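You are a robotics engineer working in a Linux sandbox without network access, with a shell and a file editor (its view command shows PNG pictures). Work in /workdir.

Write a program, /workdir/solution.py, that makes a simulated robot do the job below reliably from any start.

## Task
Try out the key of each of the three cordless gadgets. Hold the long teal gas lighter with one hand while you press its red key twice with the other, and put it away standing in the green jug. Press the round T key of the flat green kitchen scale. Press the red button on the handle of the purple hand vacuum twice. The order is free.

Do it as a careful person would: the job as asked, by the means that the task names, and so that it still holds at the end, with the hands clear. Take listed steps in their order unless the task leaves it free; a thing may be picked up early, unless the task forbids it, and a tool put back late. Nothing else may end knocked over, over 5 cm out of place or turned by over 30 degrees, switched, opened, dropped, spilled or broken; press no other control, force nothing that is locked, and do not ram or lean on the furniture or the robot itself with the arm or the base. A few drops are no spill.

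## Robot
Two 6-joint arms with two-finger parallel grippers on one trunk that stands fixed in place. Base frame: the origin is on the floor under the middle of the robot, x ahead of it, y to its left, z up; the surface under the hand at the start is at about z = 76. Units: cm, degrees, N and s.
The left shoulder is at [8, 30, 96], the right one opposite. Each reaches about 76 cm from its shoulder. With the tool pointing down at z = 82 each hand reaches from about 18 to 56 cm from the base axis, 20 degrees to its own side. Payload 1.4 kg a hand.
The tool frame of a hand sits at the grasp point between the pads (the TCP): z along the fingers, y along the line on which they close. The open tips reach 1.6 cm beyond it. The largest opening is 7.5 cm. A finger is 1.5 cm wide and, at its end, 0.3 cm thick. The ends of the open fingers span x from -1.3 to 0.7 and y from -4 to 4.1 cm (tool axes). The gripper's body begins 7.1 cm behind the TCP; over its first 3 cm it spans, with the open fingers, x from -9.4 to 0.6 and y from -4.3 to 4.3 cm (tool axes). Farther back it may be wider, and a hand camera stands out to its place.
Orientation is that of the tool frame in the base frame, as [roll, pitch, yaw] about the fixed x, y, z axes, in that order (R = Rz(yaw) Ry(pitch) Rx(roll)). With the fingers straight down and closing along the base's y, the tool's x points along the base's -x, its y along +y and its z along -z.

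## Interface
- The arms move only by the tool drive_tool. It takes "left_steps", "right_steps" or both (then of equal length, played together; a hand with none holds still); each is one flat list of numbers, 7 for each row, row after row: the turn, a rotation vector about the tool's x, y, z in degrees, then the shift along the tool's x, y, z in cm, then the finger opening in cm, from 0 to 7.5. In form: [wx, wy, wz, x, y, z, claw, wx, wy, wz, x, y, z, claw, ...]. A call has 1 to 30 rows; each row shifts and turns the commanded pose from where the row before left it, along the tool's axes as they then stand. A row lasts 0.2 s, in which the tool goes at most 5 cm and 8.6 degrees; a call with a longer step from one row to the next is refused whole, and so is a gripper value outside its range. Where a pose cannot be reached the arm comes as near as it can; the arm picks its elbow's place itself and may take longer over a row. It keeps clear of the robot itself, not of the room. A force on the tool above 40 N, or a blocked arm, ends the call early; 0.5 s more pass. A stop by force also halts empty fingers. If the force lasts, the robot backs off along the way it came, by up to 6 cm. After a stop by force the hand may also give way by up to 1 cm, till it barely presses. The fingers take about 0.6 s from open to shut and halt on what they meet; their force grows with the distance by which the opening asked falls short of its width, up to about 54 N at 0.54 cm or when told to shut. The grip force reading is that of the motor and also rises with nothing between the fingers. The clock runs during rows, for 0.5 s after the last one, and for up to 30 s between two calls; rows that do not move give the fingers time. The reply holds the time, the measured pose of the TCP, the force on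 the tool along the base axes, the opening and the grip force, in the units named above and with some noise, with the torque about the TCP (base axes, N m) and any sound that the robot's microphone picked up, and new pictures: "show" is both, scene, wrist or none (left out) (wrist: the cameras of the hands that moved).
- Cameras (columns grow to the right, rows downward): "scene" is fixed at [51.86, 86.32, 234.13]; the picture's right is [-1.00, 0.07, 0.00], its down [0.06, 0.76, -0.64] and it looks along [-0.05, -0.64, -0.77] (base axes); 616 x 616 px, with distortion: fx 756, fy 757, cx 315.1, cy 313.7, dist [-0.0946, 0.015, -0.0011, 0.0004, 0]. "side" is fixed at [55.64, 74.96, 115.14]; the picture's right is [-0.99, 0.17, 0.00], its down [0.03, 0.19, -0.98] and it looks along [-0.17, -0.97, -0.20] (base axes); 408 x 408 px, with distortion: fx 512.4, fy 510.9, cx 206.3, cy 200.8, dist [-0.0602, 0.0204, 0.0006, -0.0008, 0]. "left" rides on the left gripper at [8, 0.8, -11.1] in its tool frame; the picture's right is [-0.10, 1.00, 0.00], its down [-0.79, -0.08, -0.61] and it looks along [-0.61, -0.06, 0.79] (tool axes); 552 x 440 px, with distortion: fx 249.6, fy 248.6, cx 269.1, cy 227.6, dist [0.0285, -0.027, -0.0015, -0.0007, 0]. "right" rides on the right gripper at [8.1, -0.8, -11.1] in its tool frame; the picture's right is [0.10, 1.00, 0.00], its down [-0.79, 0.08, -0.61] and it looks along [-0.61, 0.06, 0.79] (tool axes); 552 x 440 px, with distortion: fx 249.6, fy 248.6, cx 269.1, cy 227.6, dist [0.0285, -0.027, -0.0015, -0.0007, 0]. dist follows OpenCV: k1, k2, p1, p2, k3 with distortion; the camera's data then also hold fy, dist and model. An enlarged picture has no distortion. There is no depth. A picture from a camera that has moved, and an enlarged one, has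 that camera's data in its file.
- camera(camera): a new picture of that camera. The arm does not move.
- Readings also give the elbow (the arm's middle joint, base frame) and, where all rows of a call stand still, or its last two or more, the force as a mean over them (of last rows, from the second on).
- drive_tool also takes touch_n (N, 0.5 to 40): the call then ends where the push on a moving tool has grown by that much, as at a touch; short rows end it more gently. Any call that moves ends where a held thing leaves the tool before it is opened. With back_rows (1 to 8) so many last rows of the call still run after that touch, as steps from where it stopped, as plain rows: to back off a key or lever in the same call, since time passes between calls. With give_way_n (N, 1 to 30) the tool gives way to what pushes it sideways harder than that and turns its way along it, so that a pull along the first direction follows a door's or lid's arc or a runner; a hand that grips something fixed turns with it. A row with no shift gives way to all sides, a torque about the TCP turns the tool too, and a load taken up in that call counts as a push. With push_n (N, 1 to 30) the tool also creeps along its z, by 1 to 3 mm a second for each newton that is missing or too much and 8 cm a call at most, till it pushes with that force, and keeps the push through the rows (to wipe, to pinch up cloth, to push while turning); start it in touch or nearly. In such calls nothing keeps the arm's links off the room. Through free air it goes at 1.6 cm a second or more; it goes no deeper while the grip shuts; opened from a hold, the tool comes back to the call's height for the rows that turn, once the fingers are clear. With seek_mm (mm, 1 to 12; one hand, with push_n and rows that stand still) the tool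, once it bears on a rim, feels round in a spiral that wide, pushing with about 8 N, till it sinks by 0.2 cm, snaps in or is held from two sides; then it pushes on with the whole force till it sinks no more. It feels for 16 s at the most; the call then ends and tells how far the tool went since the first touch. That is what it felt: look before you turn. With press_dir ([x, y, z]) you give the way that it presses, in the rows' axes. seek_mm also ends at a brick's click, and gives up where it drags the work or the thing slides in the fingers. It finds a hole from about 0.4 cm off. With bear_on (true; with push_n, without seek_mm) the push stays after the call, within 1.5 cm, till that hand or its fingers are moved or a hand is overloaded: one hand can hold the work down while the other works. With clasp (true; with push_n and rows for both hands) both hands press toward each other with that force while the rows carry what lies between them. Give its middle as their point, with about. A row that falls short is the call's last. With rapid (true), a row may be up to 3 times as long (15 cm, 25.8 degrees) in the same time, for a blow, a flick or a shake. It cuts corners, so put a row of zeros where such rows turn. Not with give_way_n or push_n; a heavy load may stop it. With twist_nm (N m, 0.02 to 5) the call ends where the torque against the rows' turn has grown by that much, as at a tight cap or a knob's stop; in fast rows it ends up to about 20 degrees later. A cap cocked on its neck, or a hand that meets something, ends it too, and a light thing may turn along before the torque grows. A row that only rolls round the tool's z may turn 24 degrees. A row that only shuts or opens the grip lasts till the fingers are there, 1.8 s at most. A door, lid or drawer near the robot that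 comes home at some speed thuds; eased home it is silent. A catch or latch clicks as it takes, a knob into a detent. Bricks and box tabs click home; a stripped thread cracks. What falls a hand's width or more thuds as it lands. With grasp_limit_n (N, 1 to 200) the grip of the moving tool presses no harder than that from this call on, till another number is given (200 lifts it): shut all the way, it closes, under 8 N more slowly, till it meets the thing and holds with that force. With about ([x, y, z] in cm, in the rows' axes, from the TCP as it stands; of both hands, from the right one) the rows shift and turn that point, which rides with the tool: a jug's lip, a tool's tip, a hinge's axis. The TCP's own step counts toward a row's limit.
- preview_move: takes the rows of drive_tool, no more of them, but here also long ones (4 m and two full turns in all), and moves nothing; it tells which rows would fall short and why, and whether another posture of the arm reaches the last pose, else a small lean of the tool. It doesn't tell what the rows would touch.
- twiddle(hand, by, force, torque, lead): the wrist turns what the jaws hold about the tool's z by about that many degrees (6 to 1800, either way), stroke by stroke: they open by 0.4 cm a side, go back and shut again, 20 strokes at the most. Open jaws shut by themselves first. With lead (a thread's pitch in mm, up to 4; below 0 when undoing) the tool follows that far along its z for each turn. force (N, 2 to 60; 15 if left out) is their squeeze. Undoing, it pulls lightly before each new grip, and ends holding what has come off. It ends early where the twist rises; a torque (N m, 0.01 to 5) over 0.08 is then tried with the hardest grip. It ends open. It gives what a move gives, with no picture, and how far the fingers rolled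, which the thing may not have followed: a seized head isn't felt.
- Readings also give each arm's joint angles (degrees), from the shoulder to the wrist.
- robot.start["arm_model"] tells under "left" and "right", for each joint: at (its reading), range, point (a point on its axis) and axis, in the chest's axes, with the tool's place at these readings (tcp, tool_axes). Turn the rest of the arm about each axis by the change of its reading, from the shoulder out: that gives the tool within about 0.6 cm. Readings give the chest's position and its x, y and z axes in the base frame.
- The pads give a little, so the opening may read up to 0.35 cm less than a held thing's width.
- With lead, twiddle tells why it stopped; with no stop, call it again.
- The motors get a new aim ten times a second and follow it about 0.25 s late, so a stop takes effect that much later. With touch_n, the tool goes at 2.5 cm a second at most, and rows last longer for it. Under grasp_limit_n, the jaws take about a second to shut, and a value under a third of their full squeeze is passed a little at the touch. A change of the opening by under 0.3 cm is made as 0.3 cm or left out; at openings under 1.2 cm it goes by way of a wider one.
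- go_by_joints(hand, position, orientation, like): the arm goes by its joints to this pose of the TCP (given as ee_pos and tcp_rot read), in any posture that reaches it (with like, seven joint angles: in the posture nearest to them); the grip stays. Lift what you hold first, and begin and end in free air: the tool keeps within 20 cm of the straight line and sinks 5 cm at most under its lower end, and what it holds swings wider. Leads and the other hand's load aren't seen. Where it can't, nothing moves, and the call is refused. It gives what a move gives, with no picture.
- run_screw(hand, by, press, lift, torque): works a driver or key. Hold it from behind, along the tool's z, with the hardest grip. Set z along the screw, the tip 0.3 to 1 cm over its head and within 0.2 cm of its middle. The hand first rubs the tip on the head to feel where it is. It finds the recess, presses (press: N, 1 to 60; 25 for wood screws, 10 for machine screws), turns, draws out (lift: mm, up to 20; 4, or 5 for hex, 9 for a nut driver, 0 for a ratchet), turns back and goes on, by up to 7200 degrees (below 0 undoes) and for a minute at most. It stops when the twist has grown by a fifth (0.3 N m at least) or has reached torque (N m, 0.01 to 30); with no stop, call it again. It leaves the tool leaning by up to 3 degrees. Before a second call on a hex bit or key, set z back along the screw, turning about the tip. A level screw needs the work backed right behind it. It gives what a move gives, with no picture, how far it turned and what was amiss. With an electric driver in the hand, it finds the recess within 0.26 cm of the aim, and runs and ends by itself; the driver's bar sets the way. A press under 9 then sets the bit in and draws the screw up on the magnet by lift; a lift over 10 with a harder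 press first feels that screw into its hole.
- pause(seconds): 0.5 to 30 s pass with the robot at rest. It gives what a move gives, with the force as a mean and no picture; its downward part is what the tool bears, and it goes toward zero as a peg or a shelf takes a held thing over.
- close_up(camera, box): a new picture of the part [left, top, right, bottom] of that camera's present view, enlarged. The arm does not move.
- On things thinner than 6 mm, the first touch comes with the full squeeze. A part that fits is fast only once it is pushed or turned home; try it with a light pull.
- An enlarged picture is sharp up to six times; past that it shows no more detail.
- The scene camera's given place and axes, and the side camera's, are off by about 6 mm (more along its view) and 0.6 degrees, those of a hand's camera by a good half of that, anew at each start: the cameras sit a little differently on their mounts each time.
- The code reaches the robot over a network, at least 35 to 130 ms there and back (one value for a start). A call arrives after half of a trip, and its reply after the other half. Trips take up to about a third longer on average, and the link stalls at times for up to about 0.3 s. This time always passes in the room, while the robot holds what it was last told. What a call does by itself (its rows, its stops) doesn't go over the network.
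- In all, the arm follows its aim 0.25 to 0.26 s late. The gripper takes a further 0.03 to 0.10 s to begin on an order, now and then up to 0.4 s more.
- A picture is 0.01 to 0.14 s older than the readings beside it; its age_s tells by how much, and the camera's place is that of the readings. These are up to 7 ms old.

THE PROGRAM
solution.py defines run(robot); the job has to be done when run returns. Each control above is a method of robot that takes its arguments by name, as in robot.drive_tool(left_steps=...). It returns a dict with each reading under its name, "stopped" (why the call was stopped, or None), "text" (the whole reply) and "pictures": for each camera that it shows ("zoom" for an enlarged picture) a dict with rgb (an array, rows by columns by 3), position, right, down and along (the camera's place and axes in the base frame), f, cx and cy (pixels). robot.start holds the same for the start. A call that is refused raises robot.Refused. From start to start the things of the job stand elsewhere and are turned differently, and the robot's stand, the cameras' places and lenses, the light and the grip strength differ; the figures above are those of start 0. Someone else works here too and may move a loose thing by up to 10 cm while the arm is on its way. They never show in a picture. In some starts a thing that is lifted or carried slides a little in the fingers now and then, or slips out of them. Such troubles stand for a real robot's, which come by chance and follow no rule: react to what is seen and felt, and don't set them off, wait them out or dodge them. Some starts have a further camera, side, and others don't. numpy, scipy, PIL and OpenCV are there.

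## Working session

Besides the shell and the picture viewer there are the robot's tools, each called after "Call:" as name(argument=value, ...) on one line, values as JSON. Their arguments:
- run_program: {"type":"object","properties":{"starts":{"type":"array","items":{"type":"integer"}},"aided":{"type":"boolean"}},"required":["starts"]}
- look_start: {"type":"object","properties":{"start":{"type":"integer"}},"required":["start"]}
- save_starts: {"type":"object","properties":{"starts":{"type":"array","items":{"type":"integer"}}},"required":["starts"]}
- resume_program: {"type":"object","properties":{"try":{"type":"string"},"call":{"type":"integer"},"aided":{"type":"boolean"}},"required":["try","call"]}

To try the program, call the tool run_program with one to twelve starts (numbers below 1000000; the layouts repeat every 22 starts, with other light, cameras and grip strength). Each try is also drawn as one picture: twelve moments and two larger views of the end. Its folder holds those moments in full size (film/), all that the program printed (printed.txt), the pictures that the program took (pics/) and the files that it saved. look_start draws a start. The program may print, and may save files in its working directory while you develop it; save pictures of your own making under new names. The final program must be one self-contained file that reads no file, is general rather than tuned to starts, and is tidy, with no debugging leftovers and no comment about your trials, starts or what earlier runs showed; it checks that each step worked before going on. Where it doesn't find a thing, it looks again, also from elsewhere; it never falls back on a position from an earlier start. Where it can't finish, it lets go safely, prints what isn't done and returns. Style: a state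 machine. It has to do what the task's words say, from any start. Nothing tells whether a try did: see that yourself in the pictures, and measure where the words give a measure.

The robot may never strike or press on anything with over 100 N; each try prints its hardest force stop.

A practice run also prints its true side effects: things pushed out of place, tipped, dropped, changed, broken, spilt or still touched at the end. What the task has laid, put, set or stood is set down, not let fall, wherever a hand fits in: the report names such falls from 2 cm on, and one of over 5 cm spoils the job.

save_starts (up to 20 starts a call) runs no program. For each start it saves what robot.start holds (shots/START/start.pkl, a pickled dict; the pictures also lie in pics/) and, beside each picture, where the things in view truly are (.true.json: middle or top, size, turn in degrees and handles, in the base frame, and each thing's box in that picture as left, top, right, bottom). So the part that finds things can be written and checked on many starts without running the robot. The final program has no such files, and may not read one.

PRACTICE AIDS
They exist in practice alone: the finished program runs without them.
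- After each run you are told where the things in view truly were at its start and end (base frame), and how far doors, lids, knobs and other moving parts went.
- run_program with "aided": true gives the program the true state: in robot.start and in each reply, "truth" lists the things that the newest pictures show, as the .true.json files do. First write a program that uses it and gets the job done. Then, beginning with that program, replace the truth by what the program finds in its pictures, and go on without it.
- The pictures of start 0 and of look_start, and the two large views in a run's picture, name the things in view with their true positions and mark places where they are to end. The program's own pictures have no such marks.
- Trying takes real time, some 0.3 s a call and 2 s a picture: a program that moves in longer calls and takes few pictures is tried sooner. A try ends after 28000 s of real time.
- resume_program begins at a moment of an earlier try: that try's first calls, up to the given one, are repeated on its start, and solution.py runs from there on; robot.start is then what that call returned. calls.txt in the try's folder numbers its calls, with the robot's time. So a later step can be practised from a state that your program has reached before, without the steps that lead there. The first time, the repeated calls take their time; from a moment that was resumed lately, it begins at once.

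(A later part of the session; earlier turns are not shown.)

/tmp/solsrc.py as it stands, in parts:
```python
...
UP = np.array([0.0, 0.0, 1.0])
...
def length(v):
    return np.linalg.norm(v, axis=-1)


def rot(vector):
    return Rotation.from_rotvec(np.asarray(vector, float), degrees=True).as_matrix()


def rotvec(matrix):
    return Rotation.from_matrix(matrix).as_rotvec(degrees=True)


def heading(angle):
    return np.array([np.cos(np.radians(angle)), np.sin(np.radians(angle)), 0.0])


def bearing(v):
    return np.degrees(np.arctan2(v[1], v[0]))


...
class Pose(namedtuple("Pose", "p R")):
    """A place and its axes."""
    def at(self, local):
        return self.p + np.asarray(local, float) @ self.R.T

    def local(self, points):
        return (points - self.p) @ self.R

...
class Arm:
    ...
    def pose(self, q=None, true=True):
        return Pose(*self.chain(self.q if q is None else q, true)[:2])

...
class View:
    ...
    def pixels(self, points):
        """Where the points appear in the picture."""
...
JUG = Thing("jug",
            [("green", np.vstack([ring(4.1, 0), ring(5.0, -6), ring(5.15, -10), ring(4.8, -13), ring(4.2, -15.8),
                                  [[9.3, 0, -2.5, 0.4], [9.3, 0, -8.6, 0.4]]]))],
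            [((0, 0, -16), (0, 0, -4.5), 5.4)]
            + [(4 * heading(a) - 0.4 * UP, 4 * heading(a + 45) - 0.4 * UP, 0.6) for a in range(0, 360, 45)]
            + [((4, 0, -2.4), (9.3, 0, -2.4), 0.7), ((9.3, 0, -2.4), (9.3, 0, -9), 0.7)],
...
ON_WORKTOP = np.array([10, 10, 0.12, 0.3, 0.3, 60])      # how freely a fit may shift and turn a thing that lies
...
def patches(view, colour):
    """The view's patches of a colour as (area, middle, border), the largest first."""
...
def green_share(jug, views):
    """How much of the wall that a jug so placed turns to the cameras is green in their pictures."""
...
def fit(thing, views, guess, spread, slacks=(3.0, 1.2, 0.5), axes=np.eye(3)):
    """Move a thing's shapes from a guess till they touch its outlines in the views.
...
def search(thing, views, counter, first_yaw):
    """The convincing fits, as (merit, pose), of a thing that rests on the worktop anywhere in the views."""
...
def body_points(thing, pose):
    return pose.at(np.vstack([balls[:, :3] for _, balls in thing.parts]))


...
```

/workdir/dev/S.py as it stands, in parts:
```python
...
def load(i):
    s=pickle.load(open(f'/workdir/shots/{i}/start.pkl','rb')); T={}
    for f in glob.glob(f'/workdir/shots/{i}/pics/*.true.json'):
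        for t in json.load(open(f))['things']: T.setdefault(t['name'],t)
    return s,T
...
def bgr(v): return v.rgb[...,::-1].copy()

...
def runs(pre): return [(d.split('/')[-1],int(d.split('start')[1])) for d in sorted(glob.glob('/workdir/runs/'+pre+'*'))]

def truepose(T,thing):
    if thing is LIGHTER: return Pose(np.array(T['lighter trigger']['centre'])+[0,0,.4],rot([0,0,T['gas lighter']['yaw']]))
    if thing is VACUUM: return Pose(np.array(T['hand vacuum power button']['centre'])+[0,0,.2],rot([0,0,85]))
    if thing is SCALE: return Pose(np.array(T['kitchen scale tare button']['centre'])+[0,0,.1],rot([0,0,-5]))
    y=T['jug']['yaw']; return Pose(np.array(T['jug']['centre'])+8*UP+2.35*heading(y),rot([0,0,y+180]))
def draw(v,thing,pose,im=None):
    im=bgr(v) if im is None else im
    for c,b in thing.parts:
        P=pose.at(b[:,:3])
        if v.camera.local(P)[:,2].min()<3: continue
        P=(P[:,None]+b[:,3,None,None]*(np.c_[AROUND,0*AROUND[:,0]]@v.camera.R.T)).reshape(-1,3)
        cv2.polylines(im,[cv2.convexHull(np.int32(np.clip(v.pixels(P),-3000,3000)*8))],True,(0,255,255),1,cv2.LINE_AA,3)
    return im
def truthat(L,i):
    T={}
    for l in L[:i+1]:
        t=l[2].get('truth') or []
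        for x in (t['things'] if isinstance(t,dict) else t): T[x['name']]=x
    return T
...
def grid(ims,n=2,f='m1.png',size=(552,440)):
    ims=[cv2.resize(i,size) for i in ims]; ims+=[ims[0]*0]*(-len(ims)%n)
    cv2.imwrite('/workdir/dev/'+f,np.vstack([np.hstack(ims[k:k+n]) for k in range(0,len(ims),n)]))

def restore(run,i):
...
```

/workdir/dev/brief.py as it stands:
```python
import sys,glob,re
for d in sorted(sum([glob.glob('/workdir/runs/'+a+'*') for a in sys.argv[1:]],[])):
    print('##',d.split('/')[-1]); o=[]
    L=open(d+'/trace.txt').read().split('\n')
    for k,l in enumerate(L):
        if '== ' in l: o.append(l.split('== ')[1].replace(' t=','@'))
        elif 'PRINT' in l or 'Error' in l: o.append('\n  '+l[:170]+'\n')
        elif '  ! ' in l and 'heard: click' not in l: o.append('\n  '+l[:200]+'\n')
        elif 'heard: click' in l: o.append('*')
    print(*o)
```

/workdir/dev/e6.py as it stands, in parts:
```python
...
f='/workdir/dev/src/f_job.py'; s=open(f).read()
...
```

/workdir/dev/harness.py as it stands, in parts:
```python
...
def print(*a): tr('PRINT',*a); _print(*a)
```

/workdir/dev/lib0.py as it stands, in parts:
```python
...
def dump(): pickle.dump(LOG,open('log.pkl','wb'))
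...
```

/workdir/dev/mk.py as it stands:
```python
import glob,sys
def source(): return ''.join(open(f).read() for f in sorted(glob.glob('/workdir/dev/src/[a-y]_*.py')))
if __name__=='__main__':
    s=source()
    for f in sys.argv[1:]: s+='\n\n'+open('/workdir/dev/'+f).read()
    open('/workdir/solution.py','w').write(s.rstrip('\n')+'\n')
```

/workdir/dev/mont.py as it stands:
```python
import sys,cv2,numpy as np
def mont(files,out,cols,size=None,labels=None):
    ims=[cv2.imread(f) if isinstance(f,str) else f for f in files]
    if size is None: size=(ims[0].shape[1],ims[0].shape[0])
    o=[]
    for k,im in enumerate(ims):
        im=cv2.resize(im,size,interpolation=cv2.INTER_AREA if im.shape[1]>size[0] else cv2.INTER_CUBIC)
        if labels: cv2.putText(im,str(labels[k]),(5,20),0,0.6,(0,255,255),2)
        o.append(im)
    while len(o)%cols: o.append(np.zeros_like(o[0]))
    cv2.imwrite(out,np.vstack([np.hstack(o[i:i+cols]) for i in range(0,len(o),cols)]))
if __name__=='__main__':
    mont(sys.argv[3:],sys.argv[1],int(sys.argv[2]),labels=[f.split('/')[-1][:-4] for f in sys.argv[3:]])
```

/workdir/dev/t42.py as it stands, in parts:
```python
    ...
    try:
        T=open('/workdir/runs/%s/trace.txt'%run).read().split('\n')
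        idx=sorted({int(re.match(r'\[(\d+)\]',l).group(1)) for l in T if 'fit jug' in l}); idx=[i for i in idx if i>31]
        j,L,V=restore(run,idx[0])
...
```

Call:
run_program(starts=[118,119,120,121,122,123,124], aided=false)

```text
start 118: the program ran to its end; ended at 265 s after 161 calls; force stops 0; side effects: none; picture: runs/029_start118/film.png
truly, at the start (base frame, cm): gas lighter middle [48.2, -18.0, 77.5], turned 99.0 degrees; lighter trigger middle [48.9, -21.9, 79.4], slid to -0.0 (shut 0.0, open 0.4); jug middle [61.3, -43.3, 84.0], turned 18.0 degrees; kitchen scale tare button middle [47.5, 5.0, 77.4], slid to -0.0 (shut 0.0, open 0.2); hand vacuum power button middle [66.3, -22.5, 91.2], slid to -0.0 (shut 0.0, open 0.2); capsule lid middle [59.0, 38.3, 100.1], turned to -0.0 degrees (shut 0.0, open 100.0); coffee machine middle [65.7, 37.7, 87.6], turned -95.0 degrees; kitchen scale middle [54.0, 8.4, 76.6], turned -95.0 degrees; coffee key middle [68.1, 33.9, 96.5], slid to -0.0 (shut 0.0, open 0.4); hand vacuum middle [67.0, -14.5, 83.6], turned -95.0 degrees; water tank middle [75.7, 36.7, 86.7], turned -95.0 degrees; coffee machine cord middle [76.4, 27.6, 77.4]; toaster cancel button middle [63.1, 61.1, 79.8], slid to -0.0 (shut 0.0, open 0.2); coffee machine plug middle [81.0, 22.7, 86.0], turned -98.0 degrees; toaster browning dial middle [69.0, 60.1, 79.8], turned to 100.0 degrees (shut 0.0, open 250.0); sixth sideboard door middle [46.5, -17.4, 46.5], turned to 0.0 degrees (shut 0.0, open 95.0)
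truly, at the end (base frame, cm): gas lighter middle [63.2, -42.4, 88.0], turned -14.0 degrees; lighter trigger middle [60.2, -41.6, 91.1], slid to -0.0 (shut 0.0, open 0.4); jug middle [61.3, -43.3, 84.0], turned 18.0 degrees; kitchen scale tare button middle [47.5, 5.0, 77.4], slid to -0.0 (shut 0.0, open 0.2); hand vacuum power button middle [66.3, -22.5, 91.2], slid to -0.0 (shut 0.0, open 0.2); capsule lid middle [59.0, 38.3, 100.1], turned to -0.0 degrees (shut 0.0, open 100.0); coffee key middle [68.1, 33.9, 96.5], slid to -0.0 (shut 0.0, open 0.4); coffee machine middle [65.7, 37.7, 87.6], turned -95.0 degrees; kitchen scale middle [54.0, 8.4, 76.6], turned -95.0 degrees; hand vacuum middle [67.0, -14.5, 83.6], turned -95.0 degrees; water tank middle [75.7, 36.7, 86.7], turned -95.0 degrees
truly, parts that move: lighter trigger slides from 0 (shut) to 4 (open) mm: -0 at the start, -0 to 3.6 on the way, -0 at the end; kitchen scale tare button slides from 0 (shut) to 2 (open) mm: -0 at the start, -0 to 2 on the way, -0 at the end; hand vacuum power button slides from 0 (shut) to 2 (open) mm: -0 at the start, -0 to 2 on the way, -0 at the end; capsule lid turns from 0 (shut) to 100 (open) degrees: -0 at the start, -0 to -0 on the way, -0 at the end; coffee key slides from 0 (shut) to 4 (open) mm: -0 at the start, -0 to -0 on the way, -0 at the end; toaster cancel button slides from 0 (shut) to 2 (open) mm: -0 at the start, -0 to -0 on the way, -0 at the end; toaster browning dial turns from 0 (shut) to 250 (open) degrees: 100 at the start, 100 to 100 on the way, 100 at the end; sixth sideboard door turns from 0 (shut) to 95 (open) degrees: 0 at the start, 0 to 0 on the way, 0 at the end

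start 119: the program ran to its end; ended at 326 s after 197 calls; force stops 0; side effects: none; picture: runs/029_start119/film.png
truly, at the start (base frame, cm): gas lighter middle [50.6, -23.5, 77.5], turned -103.0 degrees; lighter trigger middle [51.5, -19.6, 79.4], slid to -0.0 (shut 0.0, open 0.4); jug middle [55.9, -52.0, 84.0], turned -31.0 degrees; kitchen scale tare button middle [47.5, 3.8, 77.4], slid to -0.0 (shut 0.0, open 0.2); hand vacuum power button middle [66.3, -23.7, 91.2], slid to -0.0 (shut 0.0, open 0.2); capsule lid middle [59.0, 38.3, 100.1], turned to -0.0 degrees (shut 0.0, open 100.0); coffee machine middle [65.7, 37.7, 87.6], turned -95.0 degrees; kitchen scale middle [54.0, 7.2, 76.6], turned -95.0 degrees; coffee key middle [68.1, 33.9, 96.5], slid to -0.0 (shut 0.0, open 0.4); hand vacuum middle [67.0, -15.7, 83.6], turned -95.0 degrees; water tank middle [75.7, 36.7, 86.7], turned -95.0 degrees; coffee machine cord middle [76.4, 27.6, 77.4]; toaster cancel button middle [63.1, 61.1, 79.8], slid to -0.0 (shut 0.0, open 0.2); coffee machine plug middle [81.0, 22.7, 86.0], turned -98.0 degrees; toaster browning dial middle [69.0, 60.1, 79.8], turned to 100.0 degrees (shut 0.0, open 250.0); sixth sideboard door middle [46.5, -17.4, 46.5], turned to 0.0 degrees (shut 0.0, open 95.0)
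truly, at the end (base frame, cm): gas lighter middle [61.9, -49.4, 88.2], turned -24.0 degrees; lighter trigger middle [59.3, -48.4, 91.7], slid to -0.0 (shut 0.0, open 0.4); jug middle [60.6, -48.2, 84.0], turned -32.0 degrees; kitchen scale tare button middle [47.5, 3.8, 77.4], slid to -0.0 (shut 0.0, open 0.2); hand vacuum power button middle [66.3, -23.7, 91.2], slid to -0.0 (shut 0.0, open 0.2); capsule lid middle [59.0, 38.3, 100.1], turned to -0.0 degrees (shut 0.0, open 100.0); coffee key middle [68.1, 33.9, 96.5], slid to -0.0 (shut 0.0, open 0.4); coffee machine middle [65.7, 37.7, 87.6], turned -95.0 degrees; hand vacuum middle [67.0, -15.7, 83.6], turned -95.0 degrees; kitchen scale middle [54.0, 7.2, 76.6], turned -95.0 degrees; water tank middle [75.7, 36.7, 86.7], turned -95.0 degrees
truly, parts that move: lighter trigger slides from 0 (shut) to 4 (open) mm: -0 at the start, -0 to 3.8 on the way, -0 at the end; kitchen scale tare button slides from 0 (shut) to 2 (open) mm: -0 at the start, -0 to 2 on the way, -0 at the end; hand vacuum power button slides from 0 (shut) to 2 (open) mm: -0 at the start, -0 to 2 on the way, -0 at the end; capsule lid turns from 0 (shut) to 100 (open) degrees: -0 at the start, -0 to -0 on the way, -0 at the end; coffee key slides from 0 (shut) to 4 (open) mm: -0 at the start, -0 to -0 on the way, -0 at the end; toaster cancel button slides from 0 (shut) to 2 (open) mm: -0 at the start, -0 to -0 on the way, -0 at the end; toaster browning dial turns from 0 (shut) to 250 (open) degrees: 100 at the start, 100 to 100 on the way, 100 at the end; sixth sideboard door turns from 0 (shut) to 95 (open) degrees: 0 at the start, 0 to 0 on the way, 0 at the end

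start 120: the program ran to its end; ended at 364 s after 217 calls; force stops 0; side effects: none; picture: runs/029_start120/film.png
truly, at the start (base frame, cm): gas lighter middle [53.1, -17.6, 77.5], turned -77.0 degrees; lighter trigger middle [52.2, -13.7, 79.4], slid to -0.0 (shut 0.0, open 0.4); jug middle [51.7, -48.9, 84.0], turned -56.0 degrees; kitchen scale tare button middle [47.5, 5.5, 77.4], slid to -0.0 (shut 0.0, open 0.2); hand vacuum power button middle [66.3, -22.0, 91.2], slid to -0.0 (shut 0.0, open 0.2); capsule lid middle [59.0, 38.3, 100.1], turned to -0.0 degrees (shut 0.0, open 100.0); coffee machine middle [65.7, 37.7, 87.6], turned -95.0 degrees; kitchen scale middle [54.0, 8.9, 76.6], turned -95.0 degrees; coffee key middle [68.1, 33.9, 96.5], slid to -0.0 (shut 0.0, open 0.4); hand vacuum middle [67.0, -14.0, 83.6], turned -95.0 degrees; water tank middle [75.7, 36.7, 86.7], turned -95.0 degrees; coffee machine cord middle [76.4, 27.6, 77.4]; toaster cancel button middle [63.1, 61.1, 79.8], slid to -0.0 (shut 0.0, open 0.2); coffee machine plug middle [81.0, 22.7, 86.0], turned -98.0 degrees; toaster browning dial middle [69.0, 60.1, 79.8], turned to 100.0 degrees (shut 0.0, open 250.0); sixth sideboard door middle [46.5, -17.4, 46.5], turned to 0.0 degrees (shut 0.0, open 95.0)
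truly, at the end (base frame, cm): gas lighter middle [52.1, -50.4, 88.4], turned -18.0 degrees; lighter trigger middle [49.8, -49.4, 92.1], slid to -0.0 (shut 0.0, open 0.4); jug middle [51.7, -48.9, 84.0], turned -56.0 degrees; kitchen scale tare button middle [47.5, 5.5, 77.4], slid to -0.0 (shut 0.0, open 0.2); hand vacuum power button middle [66.3, -22.0, 91.2], slid to -0.0 (shut 0.0, open 0.2); capsule lid middle [59.0, 38.3, 100.1], turned to -0.0 degrees (shut 0.0, open 100.0); coffee key middle [68.1, 33.9, 96.5], slid to -0.0 (shut 0.0, open 0.4); coffee machine middle [65.7, 37.7, 87.6], turned -95.0 degrees; kitchen scale middle [54.0, 8.9, 76.6], turned -95.0 degrees; hand vacuum middle [67.0, -14.0, 83.6], turned -95.0 degrees; water tank middle [75.7, 36.7, 86.7], turned -95.0 degrees
truly, parts that move: lighter trigger slides from 0 (shut) to 4 (open) mm: -0 at the start, -0 to 4 on the way, -0 at the end; kitchen scale tare button slides from 0 (shut) to 2 (open) mm: -0 at the start, -0 to 2 on the way, -0 at the end; hand vacuum power button slides from 0 (shut) to 2 (open) mm: -0 at the start, -0 to 2 on the way, -0 at the end; capsule lid turns from 0 (shut) to 100 (open) degrees: -0 at the start, -0 to -0 on the way, -0 at the end; coffee key slides from 0 (shut) to 4 (open) mm: -0 at the start, -0 to -0 on the way, -0 at the end; toaster cancel button slides from 0 (shut) to 2 (open) mm: -0 at the start, -0 to -0 on the way, -0 at the end; toaster browning dial turns from 0 (shut) to 250 (open) degrees: 100 at the start, 100 to 100 on the way, 100 at the end; sixth sideboard door turns from 0 (shut) to 95 (open) degrees: 0 at the start, 0 to 0 on the way, 0 at the end
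pick_up: the lighter is not where it was
stow: the jug is not where it was

start 121: the program ran to its end; ended at 308 s after 197 calls; force stops 0; side effects: none; picture: runs/029_start121/film.png
truly, at the start (base frame, cm): gas lighter middle [52.8, -23.4, 77.5], turned 91.0 degrees; lighter trigger middle [52.9, -27.4, 79.4], slid to -0.0 (shut 0.0, open 0.4); jug middle [55.3, -51.0, 84.0], turned 64.0 degrees; kitchen scale tare button middle [47.5, 2.4, 77.4], slid to -0.0 (shut 0.0, open 0.2); hand vacuum power button middle [66.3, -25.1, 91.2], slid to -0.0 (shut 0.0, open 0.2); capsule lid middle [59.0, 38.3, 100.1], turned to -0.0 degrees (shut 0.0, open 100.0); coffee machine middle [65.7, 37.7, 87.6], turned -95.0 degrees; hand vacuum middle [67.0, -17.1, 83.6], turned -95.0 degrees; coffee key middle [68.1, 33.9, 96.5], slid to -0.0 (shut 0.0, open 0.4); kitchen scale middle [54.0, 5.8, 76.6], turned -95.0 degrees; water tank middle [75.7, 36.7, 86.7], turned -95.0 degrees; coffee machine cord middle [76.4, 27.6, 77.4]; toaster cancel button middle [63.1, 61.1, 79.8], slid to -0.0 (shut 0.0, open 0.2); coffee machine plug middle [81.0, 22.7, 86.0], turned -98.0 degrees; toaster browning dial middle [69.0, 60.1, 79.8], turned to 100.0 degrees (shut 0.0, open 250.0); sixth sideboard door middle [46.5, -17.4, 46.5], turned to 0.0 degrees (shut 0.0, open 95.0)
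truly, at the end (base frame, cm): gas lighter middle [56.1, -49.0, 88.0], turned -23.0 degrees; lighter trigger middle [53.2, -48.0, 91.2], slid to -0.0 (shut 0.0, open 0.4); jug middle [55.3, -51.0, 84.0], turned 64.0 degrees; kitchen scale tare button middle [47.5, 2.4, 77.4], slid to -0.0 (shut 0.0, open 0.2); hand vacuum power button middle [66.3, -25.1, 91.2], slid to -0.0 (shut 0.0, open 0.2); capsule lid middle [59.0, 38.3, 100.1], turned to -0.0 degrees (shut 0.0, open 100.0); coffee key middle [68.1, 33.9, 96.5], slid to -0.0 (shut 0.0, open 0.4); coffee machine middle [65.7, 37.7, 87.6], turned -95.0 degrees; hand vacuum middle [67.0, -17.1, 83.6], turned -95.0 degrees; kitchen scale middle [54.0, 5.8, 76.6], turned -95.0 degrees; water tank middle [75.7, 36.7, 86.7], turned -95.0 degrees
truly, parts that move: lighter trigger slides from 0 (shut) to 4 (open) mm: -0 at the start, -0 to 4 on the way, -0 at the end; kitchen scale tare button slides from 0 (shut) to 2 (open) mm: -0 at the start, -0 to 2 on the way, -0 at the end; hand vacuum power button slides from 0 (shut) to 2 (open) mm: -0 at the start, -0 to 2 on the way, -0 at the end; capsule lid turns from 0 (shut) to 100 (open) degrees: -0 at the start, -0 to -0 on the way, -0 at the end; coffee key slides from 0 (shut) to 4 (open) mm: -0 at the start, -0 to -0 on the way, -0 at the end; toaster cancel button slides from 0 (shut) to 2 (open) mm: -0 at the start, -0 to -0 on the way, -0 at the end; toaster browning dial turns from 0 (shut) to 250 (open) degrees: 100 at the start, 100 to 100 on the way, 100 at the end; sixth sideboard door turns from 0 (shut) to 95 (open) degrees: 0 at the start, 0 to 0 on the way, 0 at the end

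start 122: the program ran to its end; ended at 307 s after 176 calls; force stops 0; side effects: none; picture: runs/029_start122/film.png
truly, at the start (base frame, cm): gas lighter middle [49.7, -20.5, 77.5], turned -76.0 degrees; lighter trigger middle [48.7, -16.6, 79.4], slid to -0.0 (shut 0.0, open 0.4); jug middle [49.5, -52.9, 84.0], turned 57.0 degrees; kitchen scale tare button middle [47.5, 6.0, 77.4], slid to -0.0 (shut 0.0, open 0.2); hand vacuum power button middle [66.3, -21.5, 91.2], slid to -0.0 (shut 0.0, open 0.2); coffee machine middle [65.7, 37.7, 87.6], turned -95.0 degrees; kitchen scale middle [54.0, 9.4, 76.6], turned -95.0 degrees; hand vacuum middle [67.0, -13.5, 83.6], turned -95.0 degrees; water tank middle [75.7, 36.7, 86.7], turned -95.0 degrees; coffee machine cord middle [76.4, 27.6, 77.4]; toaster cancel button middle [63.1, 61.1, 79.8], slid to -0.0 (shut 0.0, open 0.2); coffee machine plug middle [81.0, 22.7, 86.0], turned -98.0 degrees; toaster browning dial middle [69.0, 60.1, 79.8], turned to 100.0 degrees (shut 0.0, open 250.0); sixth sideboard door middle [46.5, -17.4, 46.5], turned to 0.0 degrees (shut 0.0, open 95.0); fifth sideboard door middle [50.0, 19.7, 46.5], turned to 0.0 degrees (shut 0.0, open 95.0)
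truly, at the end (base frame, cm): gas lighter middle [57.1, -51.4, 88.4], turned -19.0 degrees; lighter trigger middle [54.8, -50.4, 92.0], slid to -0.0 (shut 0.0, open 0.4); jug middle [56.8, -53.6, 84.0], turned 60.0 degrees; kitchen scale tare button middle [47.5, 6.0, 77.4], slid to -0.0 (shut 0.0, open 0.2); hand vacuum power button middle [66.3, -21.5, 91.2], slid to -0.0 (shut 0.0, open 0.2); coffee key middle [68.1, 33.9, 96.5], slid to -0.0 (shut 0.0, open 0.4); coffee machine middle [65.7, 37.7, 87.6], turned -95.0 degrees; kitchen scale middle [54.0, 9.4, 76.6], turned -95.0 degrees; hand vacuum middle [67.0, -13.5, 83.6], turned -95.0 degrees; water tank middle [75.7, 36.7, 86.7], turned -95.0 degrees
truly, parts that move: lighter trigger slides from 0 (shut) to 4 (open) mm: -0 at the start, -0 to 3.3 on the way, -0 at the end; kitchen scale tare button slides from 0 (shut) to 2 (open) mm: -0 at the start, -0 to 2 on the way, -0 at the end; hand vacuum power button slides from 0 (shut) to 2 (open) mm: -0 at the start, -0 to 2 on the way, -0 at the end; toaster cancel button slides from 0 (shut) to 2 (open) mm: -0 at the start, -0 to -0 on the way, -0 at the end; toaster browning dial turns from 0 (shut) to 250 (open) degrees: 100 at the start, 100 to 100 on the way, 100 at the end; sixth sideboard door turns from 0 (shut) to 95 (open) degrees: 0 at the start, 0 to 0 on the way, 0 at the end; fifth sideboard door turns from 0 (shut) to 95 (open) degrees: 0 at the start, 0 to 0 on the way, 0 at the end; capsule lid turns from 0 (shut) to 100 (open) degrees: -0 at the start, -0 to -0 on the way, -0 at the end
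stow: the jug is not where it was

start 123: the program ran to its end; ended at 263 s after 166 calls; force stops 0; side effects: none; picture: runs/029_start123/film.png
truly, at the start (base frame, cm): gas lighter middle [51.4, -21.1, 77.5], turned 84.0 degrees; lighter trigger middle [51.0, -25.1, 79.4], slid to -0.0 (shut 0.0, open 0.4); jug middle [52.0, -49.0, 84.0], turned -22.0 degrees; kitchen scale tare button middle [47.5, 0.9, 77.4], slid to -0.0 (shut 0.0, open 0.2); hand vacuum power button middle [66.3, -26.6, 91.2], slid to -0.0 (shut 0.0, open 0.2); capsule lid middle [59.0, 38.3, 100.1], turned to -0.0 degrees (shut 0.0, open 100.0); coffee machine middle [65.7, 37.7, 87.6], turned -95.0 degrees; hand vacuum middle [67.0, -18.6, 83.6], turned -95.0 degrees; kitchen scale middle [54.0, 4.3, 76.6], turned -95.0 degrees; water tank middle [75.7, 36.7, 86.7], turned -95.0 degrees; cup middle [52.9, -47.1, 58.5], turned -95.0 degrees; coffee machine cord middle [76.4, 27.6, 77.4]; toaster cancel button middle [63.1, 61.1, 79.8], slid to -0.0 (shut 0.0, open 0.2); coffee machine plug middle [81.0, 22.7, 86.0], turned -98.0 degrees; toaster browning dial middle [69.0, 60.1, 79.8], turned to 100.0 degrees (shut 0.0, open 250.0); sixth sideboard door middle [46.5, -17.4, 46.5], turned to 0.0 degrees (shut 0.0, open 95.0)
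truly, at the end (base frame, cm): gas lighter middle [53.8, -49.8, 88.0], turned -21.0 degrees; lighter trigger middle [51.0, -48.5, 91.1], slid to -0.0 (shut 0.0, open 0.4); jug middle [52.0, -49.0, 84.0], turned -22.0 degrees; kitchen scale tare button middle [47.5, 0.9, 77.4], slid to -0.0 (shut 0.0, open 0.2); hand vacuum power button middle [66.3, -26.6, 91.2], slid to -0.0 (shut 0.0, open 0.2); capsule lid middle [59.0, 38.3, 100.1], turned to -0.0 degrees (shut 0.0, open 100.0); coffee key middle [68.1, 33.9, 96.5], slid to -0.0 (shut 0.0, open 0.4); coffee machine middle [65.7, 37.7, 87.6], turned -95.0 degrees; hand vacuum middle [67.0, -18.6, 83.6], turned -95.0 degrees; kitchen scale middle [54.0, 4.3, 76.6], turned -95.0 degrees; water tank middle [75.7, 36.7, 86.7], turned -95.0 degrees
truly, parts that move: lighter trigger slides from 0 (shut) to 4 (open) mm: -0 at the start, -0 to 3.2 on the way, -0 at the end; kitchen scale tare button slides from 0 (shut) to 2 (open) mm: -0 at the start, -0 to 2 on the way, -0 at the end; hand vacuum power button slides from 0 (shut) to 2 (open) mm: -0 at the start, -0 to 2 on the way, -0 at the end; capsule lid turns from 0 (shut) to 100 (open) degrees: -0 at the start, -0 to -0 on the way, -0 at the end; toaster cancel button slides from 0 (shut) to 2 (open) mm: -0 at the start, -0 to -0 on the way, -0 at the end; toaster browning dial turns from 0 (shut) to 250 (open) degrees: 100 at the start, 100 to 100 on the way, 100 at the end; sixth sideboard door turns from 0 (shut) to 95 (open) degrees: 0 at the start, 0 to 0 on the way, 0 at the end; coffee key slides from 0 (shut) to 4 (open) mm: -0 at the start, -0 to -0 on the way, -0 at the end

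start 124: the program ran to its end; ended at 334 s after 193 calls; force stops 0; side effects: none; picture: runs/029_start124/film.png
truly, at the start (base frame, cm): gas lighter middle [51.1, -26.6, 77.5], turned -124.0 degrees; lighter trigger middle [53.4, -23.3, 79.4], slid to -0.0 (shut 0.0, open 0.4); jug middle [49.0, -53.1, 84.0], turned 69.0 degrees; kitchen scale tare button middle [47.5, 1.7, 77.4], slid to -0.0 (shut 0.0, open 0.2); hand vacuum power button middle [66.3, -25.8, 91.2], slid to -0.0 (shut 0.0, open 0.2); capsule lid middle [59.0, 33.3, 100.1], turned to -0.0 degrees (shut 0.0, open 100.0); coffee machine middle [65.7, 32.7, 87.6], turned -95.0 degrees; hand vacuum middle [67.0, -17.8, 83.6], turned -95.0 degrees; coffee key middle [68.1, 28.9, 96.5], slid to -0.0 (shut 0.0, open 0.4); kitchen scale middle [54.0, 5.1, 76.6], turned -95.0 degrees; toaster cancel button middle [63.1, 56.1, 79.8], slid to -0.0 (shut 0.0, open 0.2); water tank middle [75.7, 31.7, 86.7], turned -95.0 degrees; cup middle [52.9, -52.1, 58.5], turned -95.0 degrees; coffee machine cord middle [76.4, 22.6, 77.4]; coffee machine plug middle [81.0, 17.7, 86.0], turned -98.0 degrees; sixth sideboard door middle [46.5, -22.4, 46.5], turned to 0.0 degrees (shut 0.0, open 95.0)
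truly, at the end (base frame, cm): gas lighter middle [49.8, -50.9, 88.0], turned -21.0 degrees; lighter trigger middle [47.0, -49.7, 91.2], slid to -0.0 (shut 0.0, open 0.4); jug middle [49.0, -53.1, 84.0], turned 69.0 degrees; kitchen scale tare button middle [47.5, 1.7, 77.4], slid to -0.0 (shut 0.0, open 0.2); hand vacuum power button middle [66.3, -25.8, 91.2], slid to -0.0 (shut 0.0, open 0.2); capsule lid middle [59.0, 33.3, 100.1], turned to -0.0 degrees (shut 0.0, open 100.0); coffee key middle [68.1, 28.9, 96.5], slid to -0.0 (shut 0.0, open 0.4); coffee machine middle [65.7, 32.7, 87.6], turned -95.0 degrees; hand vacuum middle [67.0, -17.8, 83.6], turned -95.0 degrees; kitchen scale middle [54.0, 5.1, 76.6], turned -95.0 degrees; water tank middle [75.7, 31.7, 86.7], turned -95.0 degrees; toaster cancel button middle [63.1, 56.1, 79.8], slid to -0.0 (shut 0.0, open 0.2)
truly, parts that move: lighter trigger slides from 0 (shut) to 4 (open) mm: -0 at the start, -0 to 4 on the way, -0 at the end; kitchen scale tare button slides from 0 (shut) to 2 (open) mm: -0 at the start, -0 to 2 on the way, -0 at the end; hand vacuum power button slides from 0 (shut) to 2 (open) mm: -0 at the start, -0 to 2 on the way, -0 at the end; capsule lid turns from 0 (shut) to 100 (open) degrees: -0 at the start, -0 to -0 on the way, -0 at the end; coffee key slides from 0 (shut) to 4 (open) mm: -0 at the start, -0 to -0 on the way, -0 at the end; toaster cancel button slides from 0 (shut) to 2 (open) mm: -0 at the start, -0 to -0 on the way, -0 at the end; sixth sideboard door turns from 0 (shut) to 95 (open) degrees: 0 at the start, 0 to 0 on the way, 0 at the end; fifth sideboard door turns from 0 (shut) to 95 (open) degrees: 0 at the start, 0 to 0 on the way, 0 at the end
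```

```bash
cd /workdir/dev; python3 brief.py 029 | cut -c1-220; for n in 119 120 122; do echo $n; grep "at jug\|at lighter\|fit jug\|PRINT\|== stow" /workdir/runs/029_start$n/trace.txt | cut -c1-100; done
```

```text
## 029_start118
survey@0 try_vacuum@36 * try_vacuum@66 * try_scale@85 * pick_up@112 try_lighter@149 * try_lighter@178 * stow@196 verify@253 finish@255
## 029_start119
survey@0 try_vacuum@35 * try_vacuum@68 * try_scale@84 * pick_up@111 shift@146 pick_up@162 try_lighter@192 * try_lighter@241 * stow@259 verify@312 finish@318
## 029_start120
survey@0 try_vacuum@38 * try_vacuum@68 * try_scale@85 * pick_up@112 
  [80] PRINT pick_up: the lighter is not where it was
 recover@137 pick_up@140 try_lighter@175 * try_lighter@225 * stow@242 
  [175] PRINT stow: the jug is not where it was
 recover@304 stow@306 verify@352 finish@354
## 029_start121
survey@0 try_vacuum@35 * try_vacuum@63 * try_scale@80 * pick_up@107 shift@143 pick_up@156 try_lighter@190 * try_lighter@221 * stow@240 verify@294 finish@300
## 029_start122
survey@0 try_vacuum@35 * try_vacuum@66 * try_scale@80 * pick_up@106 try_lighter@141 * try_lighter@188 * stow@207 
  [133] PRINT stow: the jug is not where it was
 recover@244 stow@246 verify@293 finish@299
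## 029_start123
survey@0 try_vacuum@36 * try_vacuum@67 * try_scale@84 * pick_up@111 try_lighter@148 * try_lighter@178 * stow@198 verify@251 finish@254
## 029_start124
survey@0 try_vacuum@38 * try_vacuum@68 * try_scale@85 * pick_up@112 shift@146 pick_up@163 try_lighter@195 * try_lighter@244 * stow@264 verify@320 finish@323
119
[31]   at lighter [ 51.47 -19.63  79.95] yaw -102 up [0.   0.01 1.  ]
[31]   at jug [ 56.8  -52.5   92.13] yaw 138 up [-0. -0.  1.]
[74]     fit jug 1 [[14, 14]]
[74]   at jug [ 57.81 -53.49  92.08] yaw 147 up [-0. -0.  1.]
[77]   at lighter [ 51.63 -19.43  79.87] yaw -102 up [0.   0.01 1.  ]
[82]   at lighter [ 51.28 -19.44  79.78] yaw -101 up [0. 0. 1.]
[98]   at lighter [ 49.29 -20.    79.89] yaw -80 up [0. 0. 1.]
[103]     fit jug 1 [[15, 15]]
[103]   at jug [ 62.44 -49.72  92.05] yaw 147 up [ 0. -0.  1.]
[106]   at lighter [ 49.4  -20.15  79.91] yaw -78 up [ 0. -0.  1.]
[111]   at lighter [ 48.98 -20.14  79.75] yaw -78 up [0. 0. 1.]
[153] == stow t=259
[162]     fit jug 1 [[16, 16]]
[169]     fit jug 1 [[16, 16]]
[180]     fit jug 1 [[16, 16]]
120
[31]   at lighter [ 52.14 -13.75  79.93] yaw -77 up [0. 0. 1.]
[31]   at jug [ 52.38 -50.41  91.89] yaw 126 up [ 0. -0.  1.]
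[72]     fit jug 1 [[16, 16]]
[72]   at jug [ 52.78 -51.15  92.07] yaw 121 up [ 0. -0.  1.]
[75]   at lighter [ 52.17 -13.66  80.01] yaw -77 up [0. 0. 1.]
[80]   at lighter [ 51.89 -19.38  79.84] yaw -76 up [ 0. -0.  1.]
[80] PRINT pick_up: the lighter is not where it was
[86]     fit jug 1 [[16, 16]]
[86]   at jug [ 52.78 -51.25  92.1 ] yaw 121 up [ 0.   -0.01  1.  ]
[89]   at lighter [ 52.11 -19.49  79.97] yaw -76 up [ 0.01 -0.    1.  ]
[94]   at lighter [ 51.96 -19.4   79.76] yaw -76 up [ 0.01 -0.    1.  ]
[138] == stow t=242
[146]     fit jug 1 [[16, 16]]
[153]     fit jug 1 [[16, 16]]
[164]     fit jug 1 [[10, 16]]
[164]   at jug [ 52.18 -47.79  92.07] yaw -105 up [-0. -0.  1.]
[175]     fit jug 1 [[13, 19]]
[175]   at jug [ 52.37 -50.53  92.14] yaw 121 up [ 0. -0.  1.]
[175] PRINT stow: the jug is not where it was
[176] == stow t=306
[182]     fit jug 1 [[16, 16]]
[189]     fit jug 1 [[16, 16]]
[200]     fit jug 1 [[16, 16]]
122
[31]   at lighter [ 48.7  -16.72  80.04] yaw -76 up [0. 0. 1.]
[31]   at jug [ 50.5  -50.72  92.15] yaw -119 up [0. 0. 1.]
[70]     fit jug 1 [[18, 18]]
[70]   at jug [ 50.43 -50.88  92.1 ] yaw -120 up [0. 0. 1.]
[73]   at lighter [ 48.74 -16.49  80.03] yaw -75 up [0. 0. 1.]
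[78]   at lighter [ 48.38 -16.7   79.81] yaw -77 up [0. 0. 1.]
[120] == stow t=207
[129]     fit jug 1 [[10, 10]]
[129]   at jug [ 58.   -52.59  92.3 ] yaw -117 up [0. 0. 1.]
[133]     fit jug 1 [[18, 18]]
[133]   at jug [ 57.48 -51.55  92.1 ] yaw -118 up [0. 0. 1.]
[133] PRINT stow: the jug is not where it was
[134] == stow t=246
[141]     fit jug 1 [[20, 20]]
[148]     fit jug 1 [[20, 20]]
[159]     fit jug 1 [[20, 20]]
```

```bash
cd /workdir/dev; cat > t43.py <<'EOF'
from S import *
run='029_start120'; ims=[]
y=-56; tp=Pose(np.array([51.7,-48.9,84.0])+8*UP+2.35*heading(y),rot([0,0,y+180]))
for i in (153,164,175):
    j,L,V=restore(run,i); v=V[i]
    v.loads=np.vstack([np.c_[a.pose(v.postures[a]).at(a.load[:,:3]),a.load[:,3]] for a in j.rig.arms])
    p,ag=fit(JUG,[v],tp,ON_WORKTOP*[1,1,1,1,1,.1])
    print(i,'truth',ag,p.p-tp.p,green_share(p,[v]),[(round(float(m),1),(p.p-tp.p).round(1)[:2].tolist(),round(rotvec(p.R@tp.R.T)[2])) for m,p in sorted(search(JUG,[v],j.rig.counter,bearing(j.poses['jug'].R[:,0])),key=lambda f:-f[0])])
    im=bgr(v)
    for a,c,b in patches(v,'green')[:6]: cv2.polylines(im,[b.reshape(-1,1,2)],True,(255,0,255),1)
    ims.append(draw(v,JUG,tp,im))
grid(ims,3,size=(500,400))
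EOF
export OMP_NUM_THREADS=1 OPENBLAS_NUM_THREADS=1; python3 t43.py
```

```text
153 truth [[16. 16.]] [-0.2   0.28  0.1 ] 0.9722222222222222 [(20.0, [-0.2, 0.4], -172), (20.0, [-0.3, 0.4], -172), (19.0, [-0.2, 0.4], 137), (19.0, [-0.2, 0.4], 137), (17.0, [-0.2, 0.5], -4), (16.0, [-0.2, 0.4], -1), (16.0, [-0.2, 0.4], -40), (11.0, [-0.3, 0.3], -91)]
164 truth [[11.12 16.  ]] [-0.96  2.81  0.02] 0.7272727272727273 [(12.5, [-0.8, 3.1], 131), (11.7, [-0.9, 3.0], 132), (11.7, [-1.0, 3.0], -172), (11.7, [-1.0, 2.9], -172), (8.7, [-1.0, 3.0], -28)]
175 truth [[15. 15.]] [-0.58  0.21 -0.  ] 0.96875 [(15.0, [-0.6, 0.3], -3), (15.0, [-0.6, 0.3], -1), (15.0, [-0.6, 0.3], -3), (14.5, [-0.8, 0.6], 169), (14.5, [-0.8, 0.6], -176), (13.0, [-0.8, 0.6], -167), (11.5, [-0.8, 0.7], -157), (6.0, [-0.6, 0.7], 97)]
```

View /workdir/dev/m1.png

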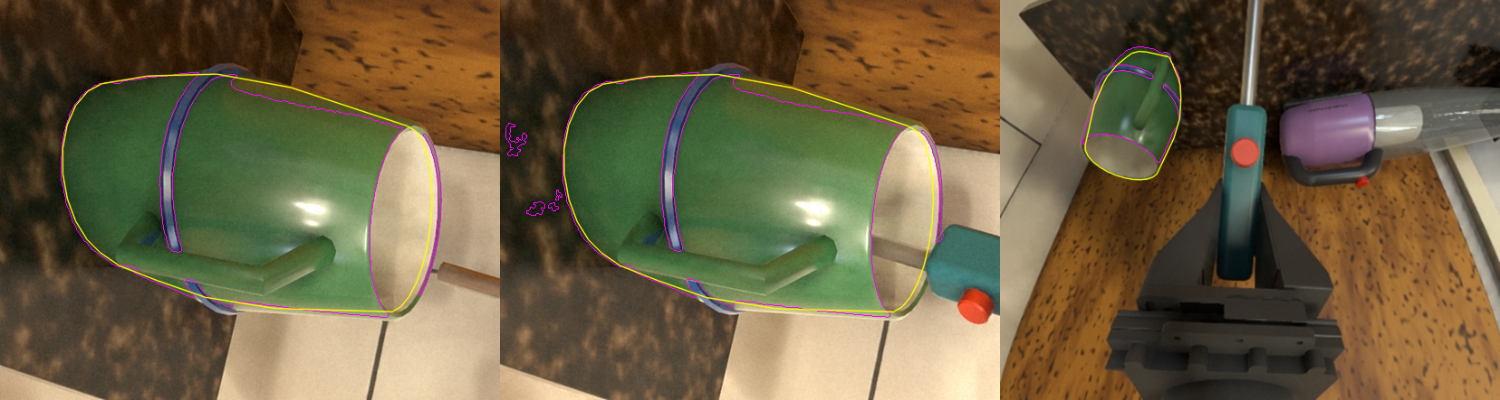

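```bash
cd /workdir/dev; cat > t44.py <<'EOF'
from S import *
import re
R=[]
for run,n in sum([runs(a) for a in sys.argv[2:]],[]):
    try:
        T=open('/workdir/runs/%s/trace.txt'%run).read().split('\n')
        idx=sorted({int(re.match(r'\[(\d+)\]',l).group(1)) for l in T if 'fit jug' in l}); idx=[i for i in idx if i>31]
        j,L,V=restore(run,idx[0])
    except Exception as e: continue
    if n in (119,122): continue
    for i in list(V)[:12]+idx:
        if i not in V: continue
        v=V[i]; TT=truthat(L,i); tp=truepose(TT if 'jug' in TT else load(n%22)[1],JUG); P=body_points(JUG,tp)
        if v.camera.local(P)[:,2].min()<3: continue
        hull=cv2.convexHull(v.pixels(P).astype(np.float32)); sc=v.f/length(P.mean(0)-v.camera.p)
        near=[p for p in patches(v,'green') if cv2.pointPolygonTest(hull,tuple(p[1]),True)>-3.4*sc]
        if not near or near[0][0]<15*sc**2: continue
        def val(p): m=cv2.drawContours(np.zeros(v.hsv.shape[:2],np.uint8),[p[2][:,None]],-1,1,-1); return cv2.mean(v.hsv,m)[2]
        for p in near[1:5]:
            if p[0]>min(.06*near[0][0],.4*sc**2): R.append((run,i,p[0]/sc**2,min(cv2.pointPolygonTest(hull,tuple(map(float,b)),True) for b in p[2])/sc,val(p),val(near[0])))
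pickle.dump(R,open(sys.argv[1],'wb'))
EOF
export OMP_NUM_THREADS=1 OPENBLAS_NUM_THREADS=1; (timeout 550 python3 t44.py /tmp/a.pkl 029 027 026 025 024 > /tmp/a.txt 2>&1 &) ; timeout 550 python3 t44.py /tmp/b.pkl 023 022 021 020 019 > /tmp/b.txt 2>&1; sleep 20; cat /tmp/a.txt /tmp/b.txt; python3 - <<'EOF'
import pickle,numpy as np
np.set_printoptions(precision=2,suppress=True,linewidth=170)
R=pickle.load(open('/tmp/a.pkl','rb'))+pickle.load(open('/tmp/b.pkl','rb')); A=np.array([r[2:] for r in R])
for name,m in (('inside big',(A[:,1]>-1.0)&(A[:,0]>4)),('inside small',(A[:,1]>-1.0)&(A[:,0]<=4)),('outside',A[:,1]<=-1.3)):
    print(name,m.sum(),'ratio',np.percentile(A[m,2]/A[m,3],[0,2,10,50,90,98,100]),'V',np.percentile(A[m,2],[0,10,50,90,100]),'area',np.percentile(A[m,0],[0,50,90,100]))
for r in sorted([r for r in R if r[3]<=-1.3],key=lambda r:-r[4]/r[5])[:14]: print(r[0],r[1],np.array(r[2:]))
EOF
```

```text
inside big 603 ratio [0.55 0.64 0.66 0.75 1.01 1.28 1.43] V [ 35.82  50.41  62.93  83.45 117.64] area [  4.01  37.83  70.85 118.47]
inside small 200 ratio [0.18 0.26 0.55 0.84 1.19 1.32 1.44] V [ 29.61  41.17  69.85 136.97 170.74] area [0.4  1.25 3.26 3.93]
outside 114 ratio [0.19 0.2  0.22 0.31 1.18 1.25 1.28] V [ 28.36  29.5   34.28 122.64 144.08] area [  0.41   1.24  40.71 122.79]
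029_start120 200 [  1.06  -1.34 129.57 101.38]
022_start18 180 [  1.24  -1.91 125.67  99.63]
022_start14 180 [  0.43  -1.37 105.56  84.21]
021_start12 137 [  1.57  -1.63 120.75  96.42]
029_start123 131 [  1.05  -1.31 132.46 106.04]
027_start112 156 [  2.25  -1.35 118.25  96.26]
027_start112 163 [  2.24  -1.35 111.75  91.02]
021_start12 148 [  1.06  -1.66 123.13 102.61]
021_start12 130 [  2.17  -1.6  119.73  99.84]
027_start112 174 [  1.13  -1.35 117.03  98.27]
026_start12 157 [  2.24  -1.56 144.08 121.14]
026_start12 164 [  2.21  -1.56 125.29 106.4 ]
029_start124 164 [  1.72  -1.31 109.36  93.25]
026_start12 175 [  1.21  -1.53 124.88 107.08]
```

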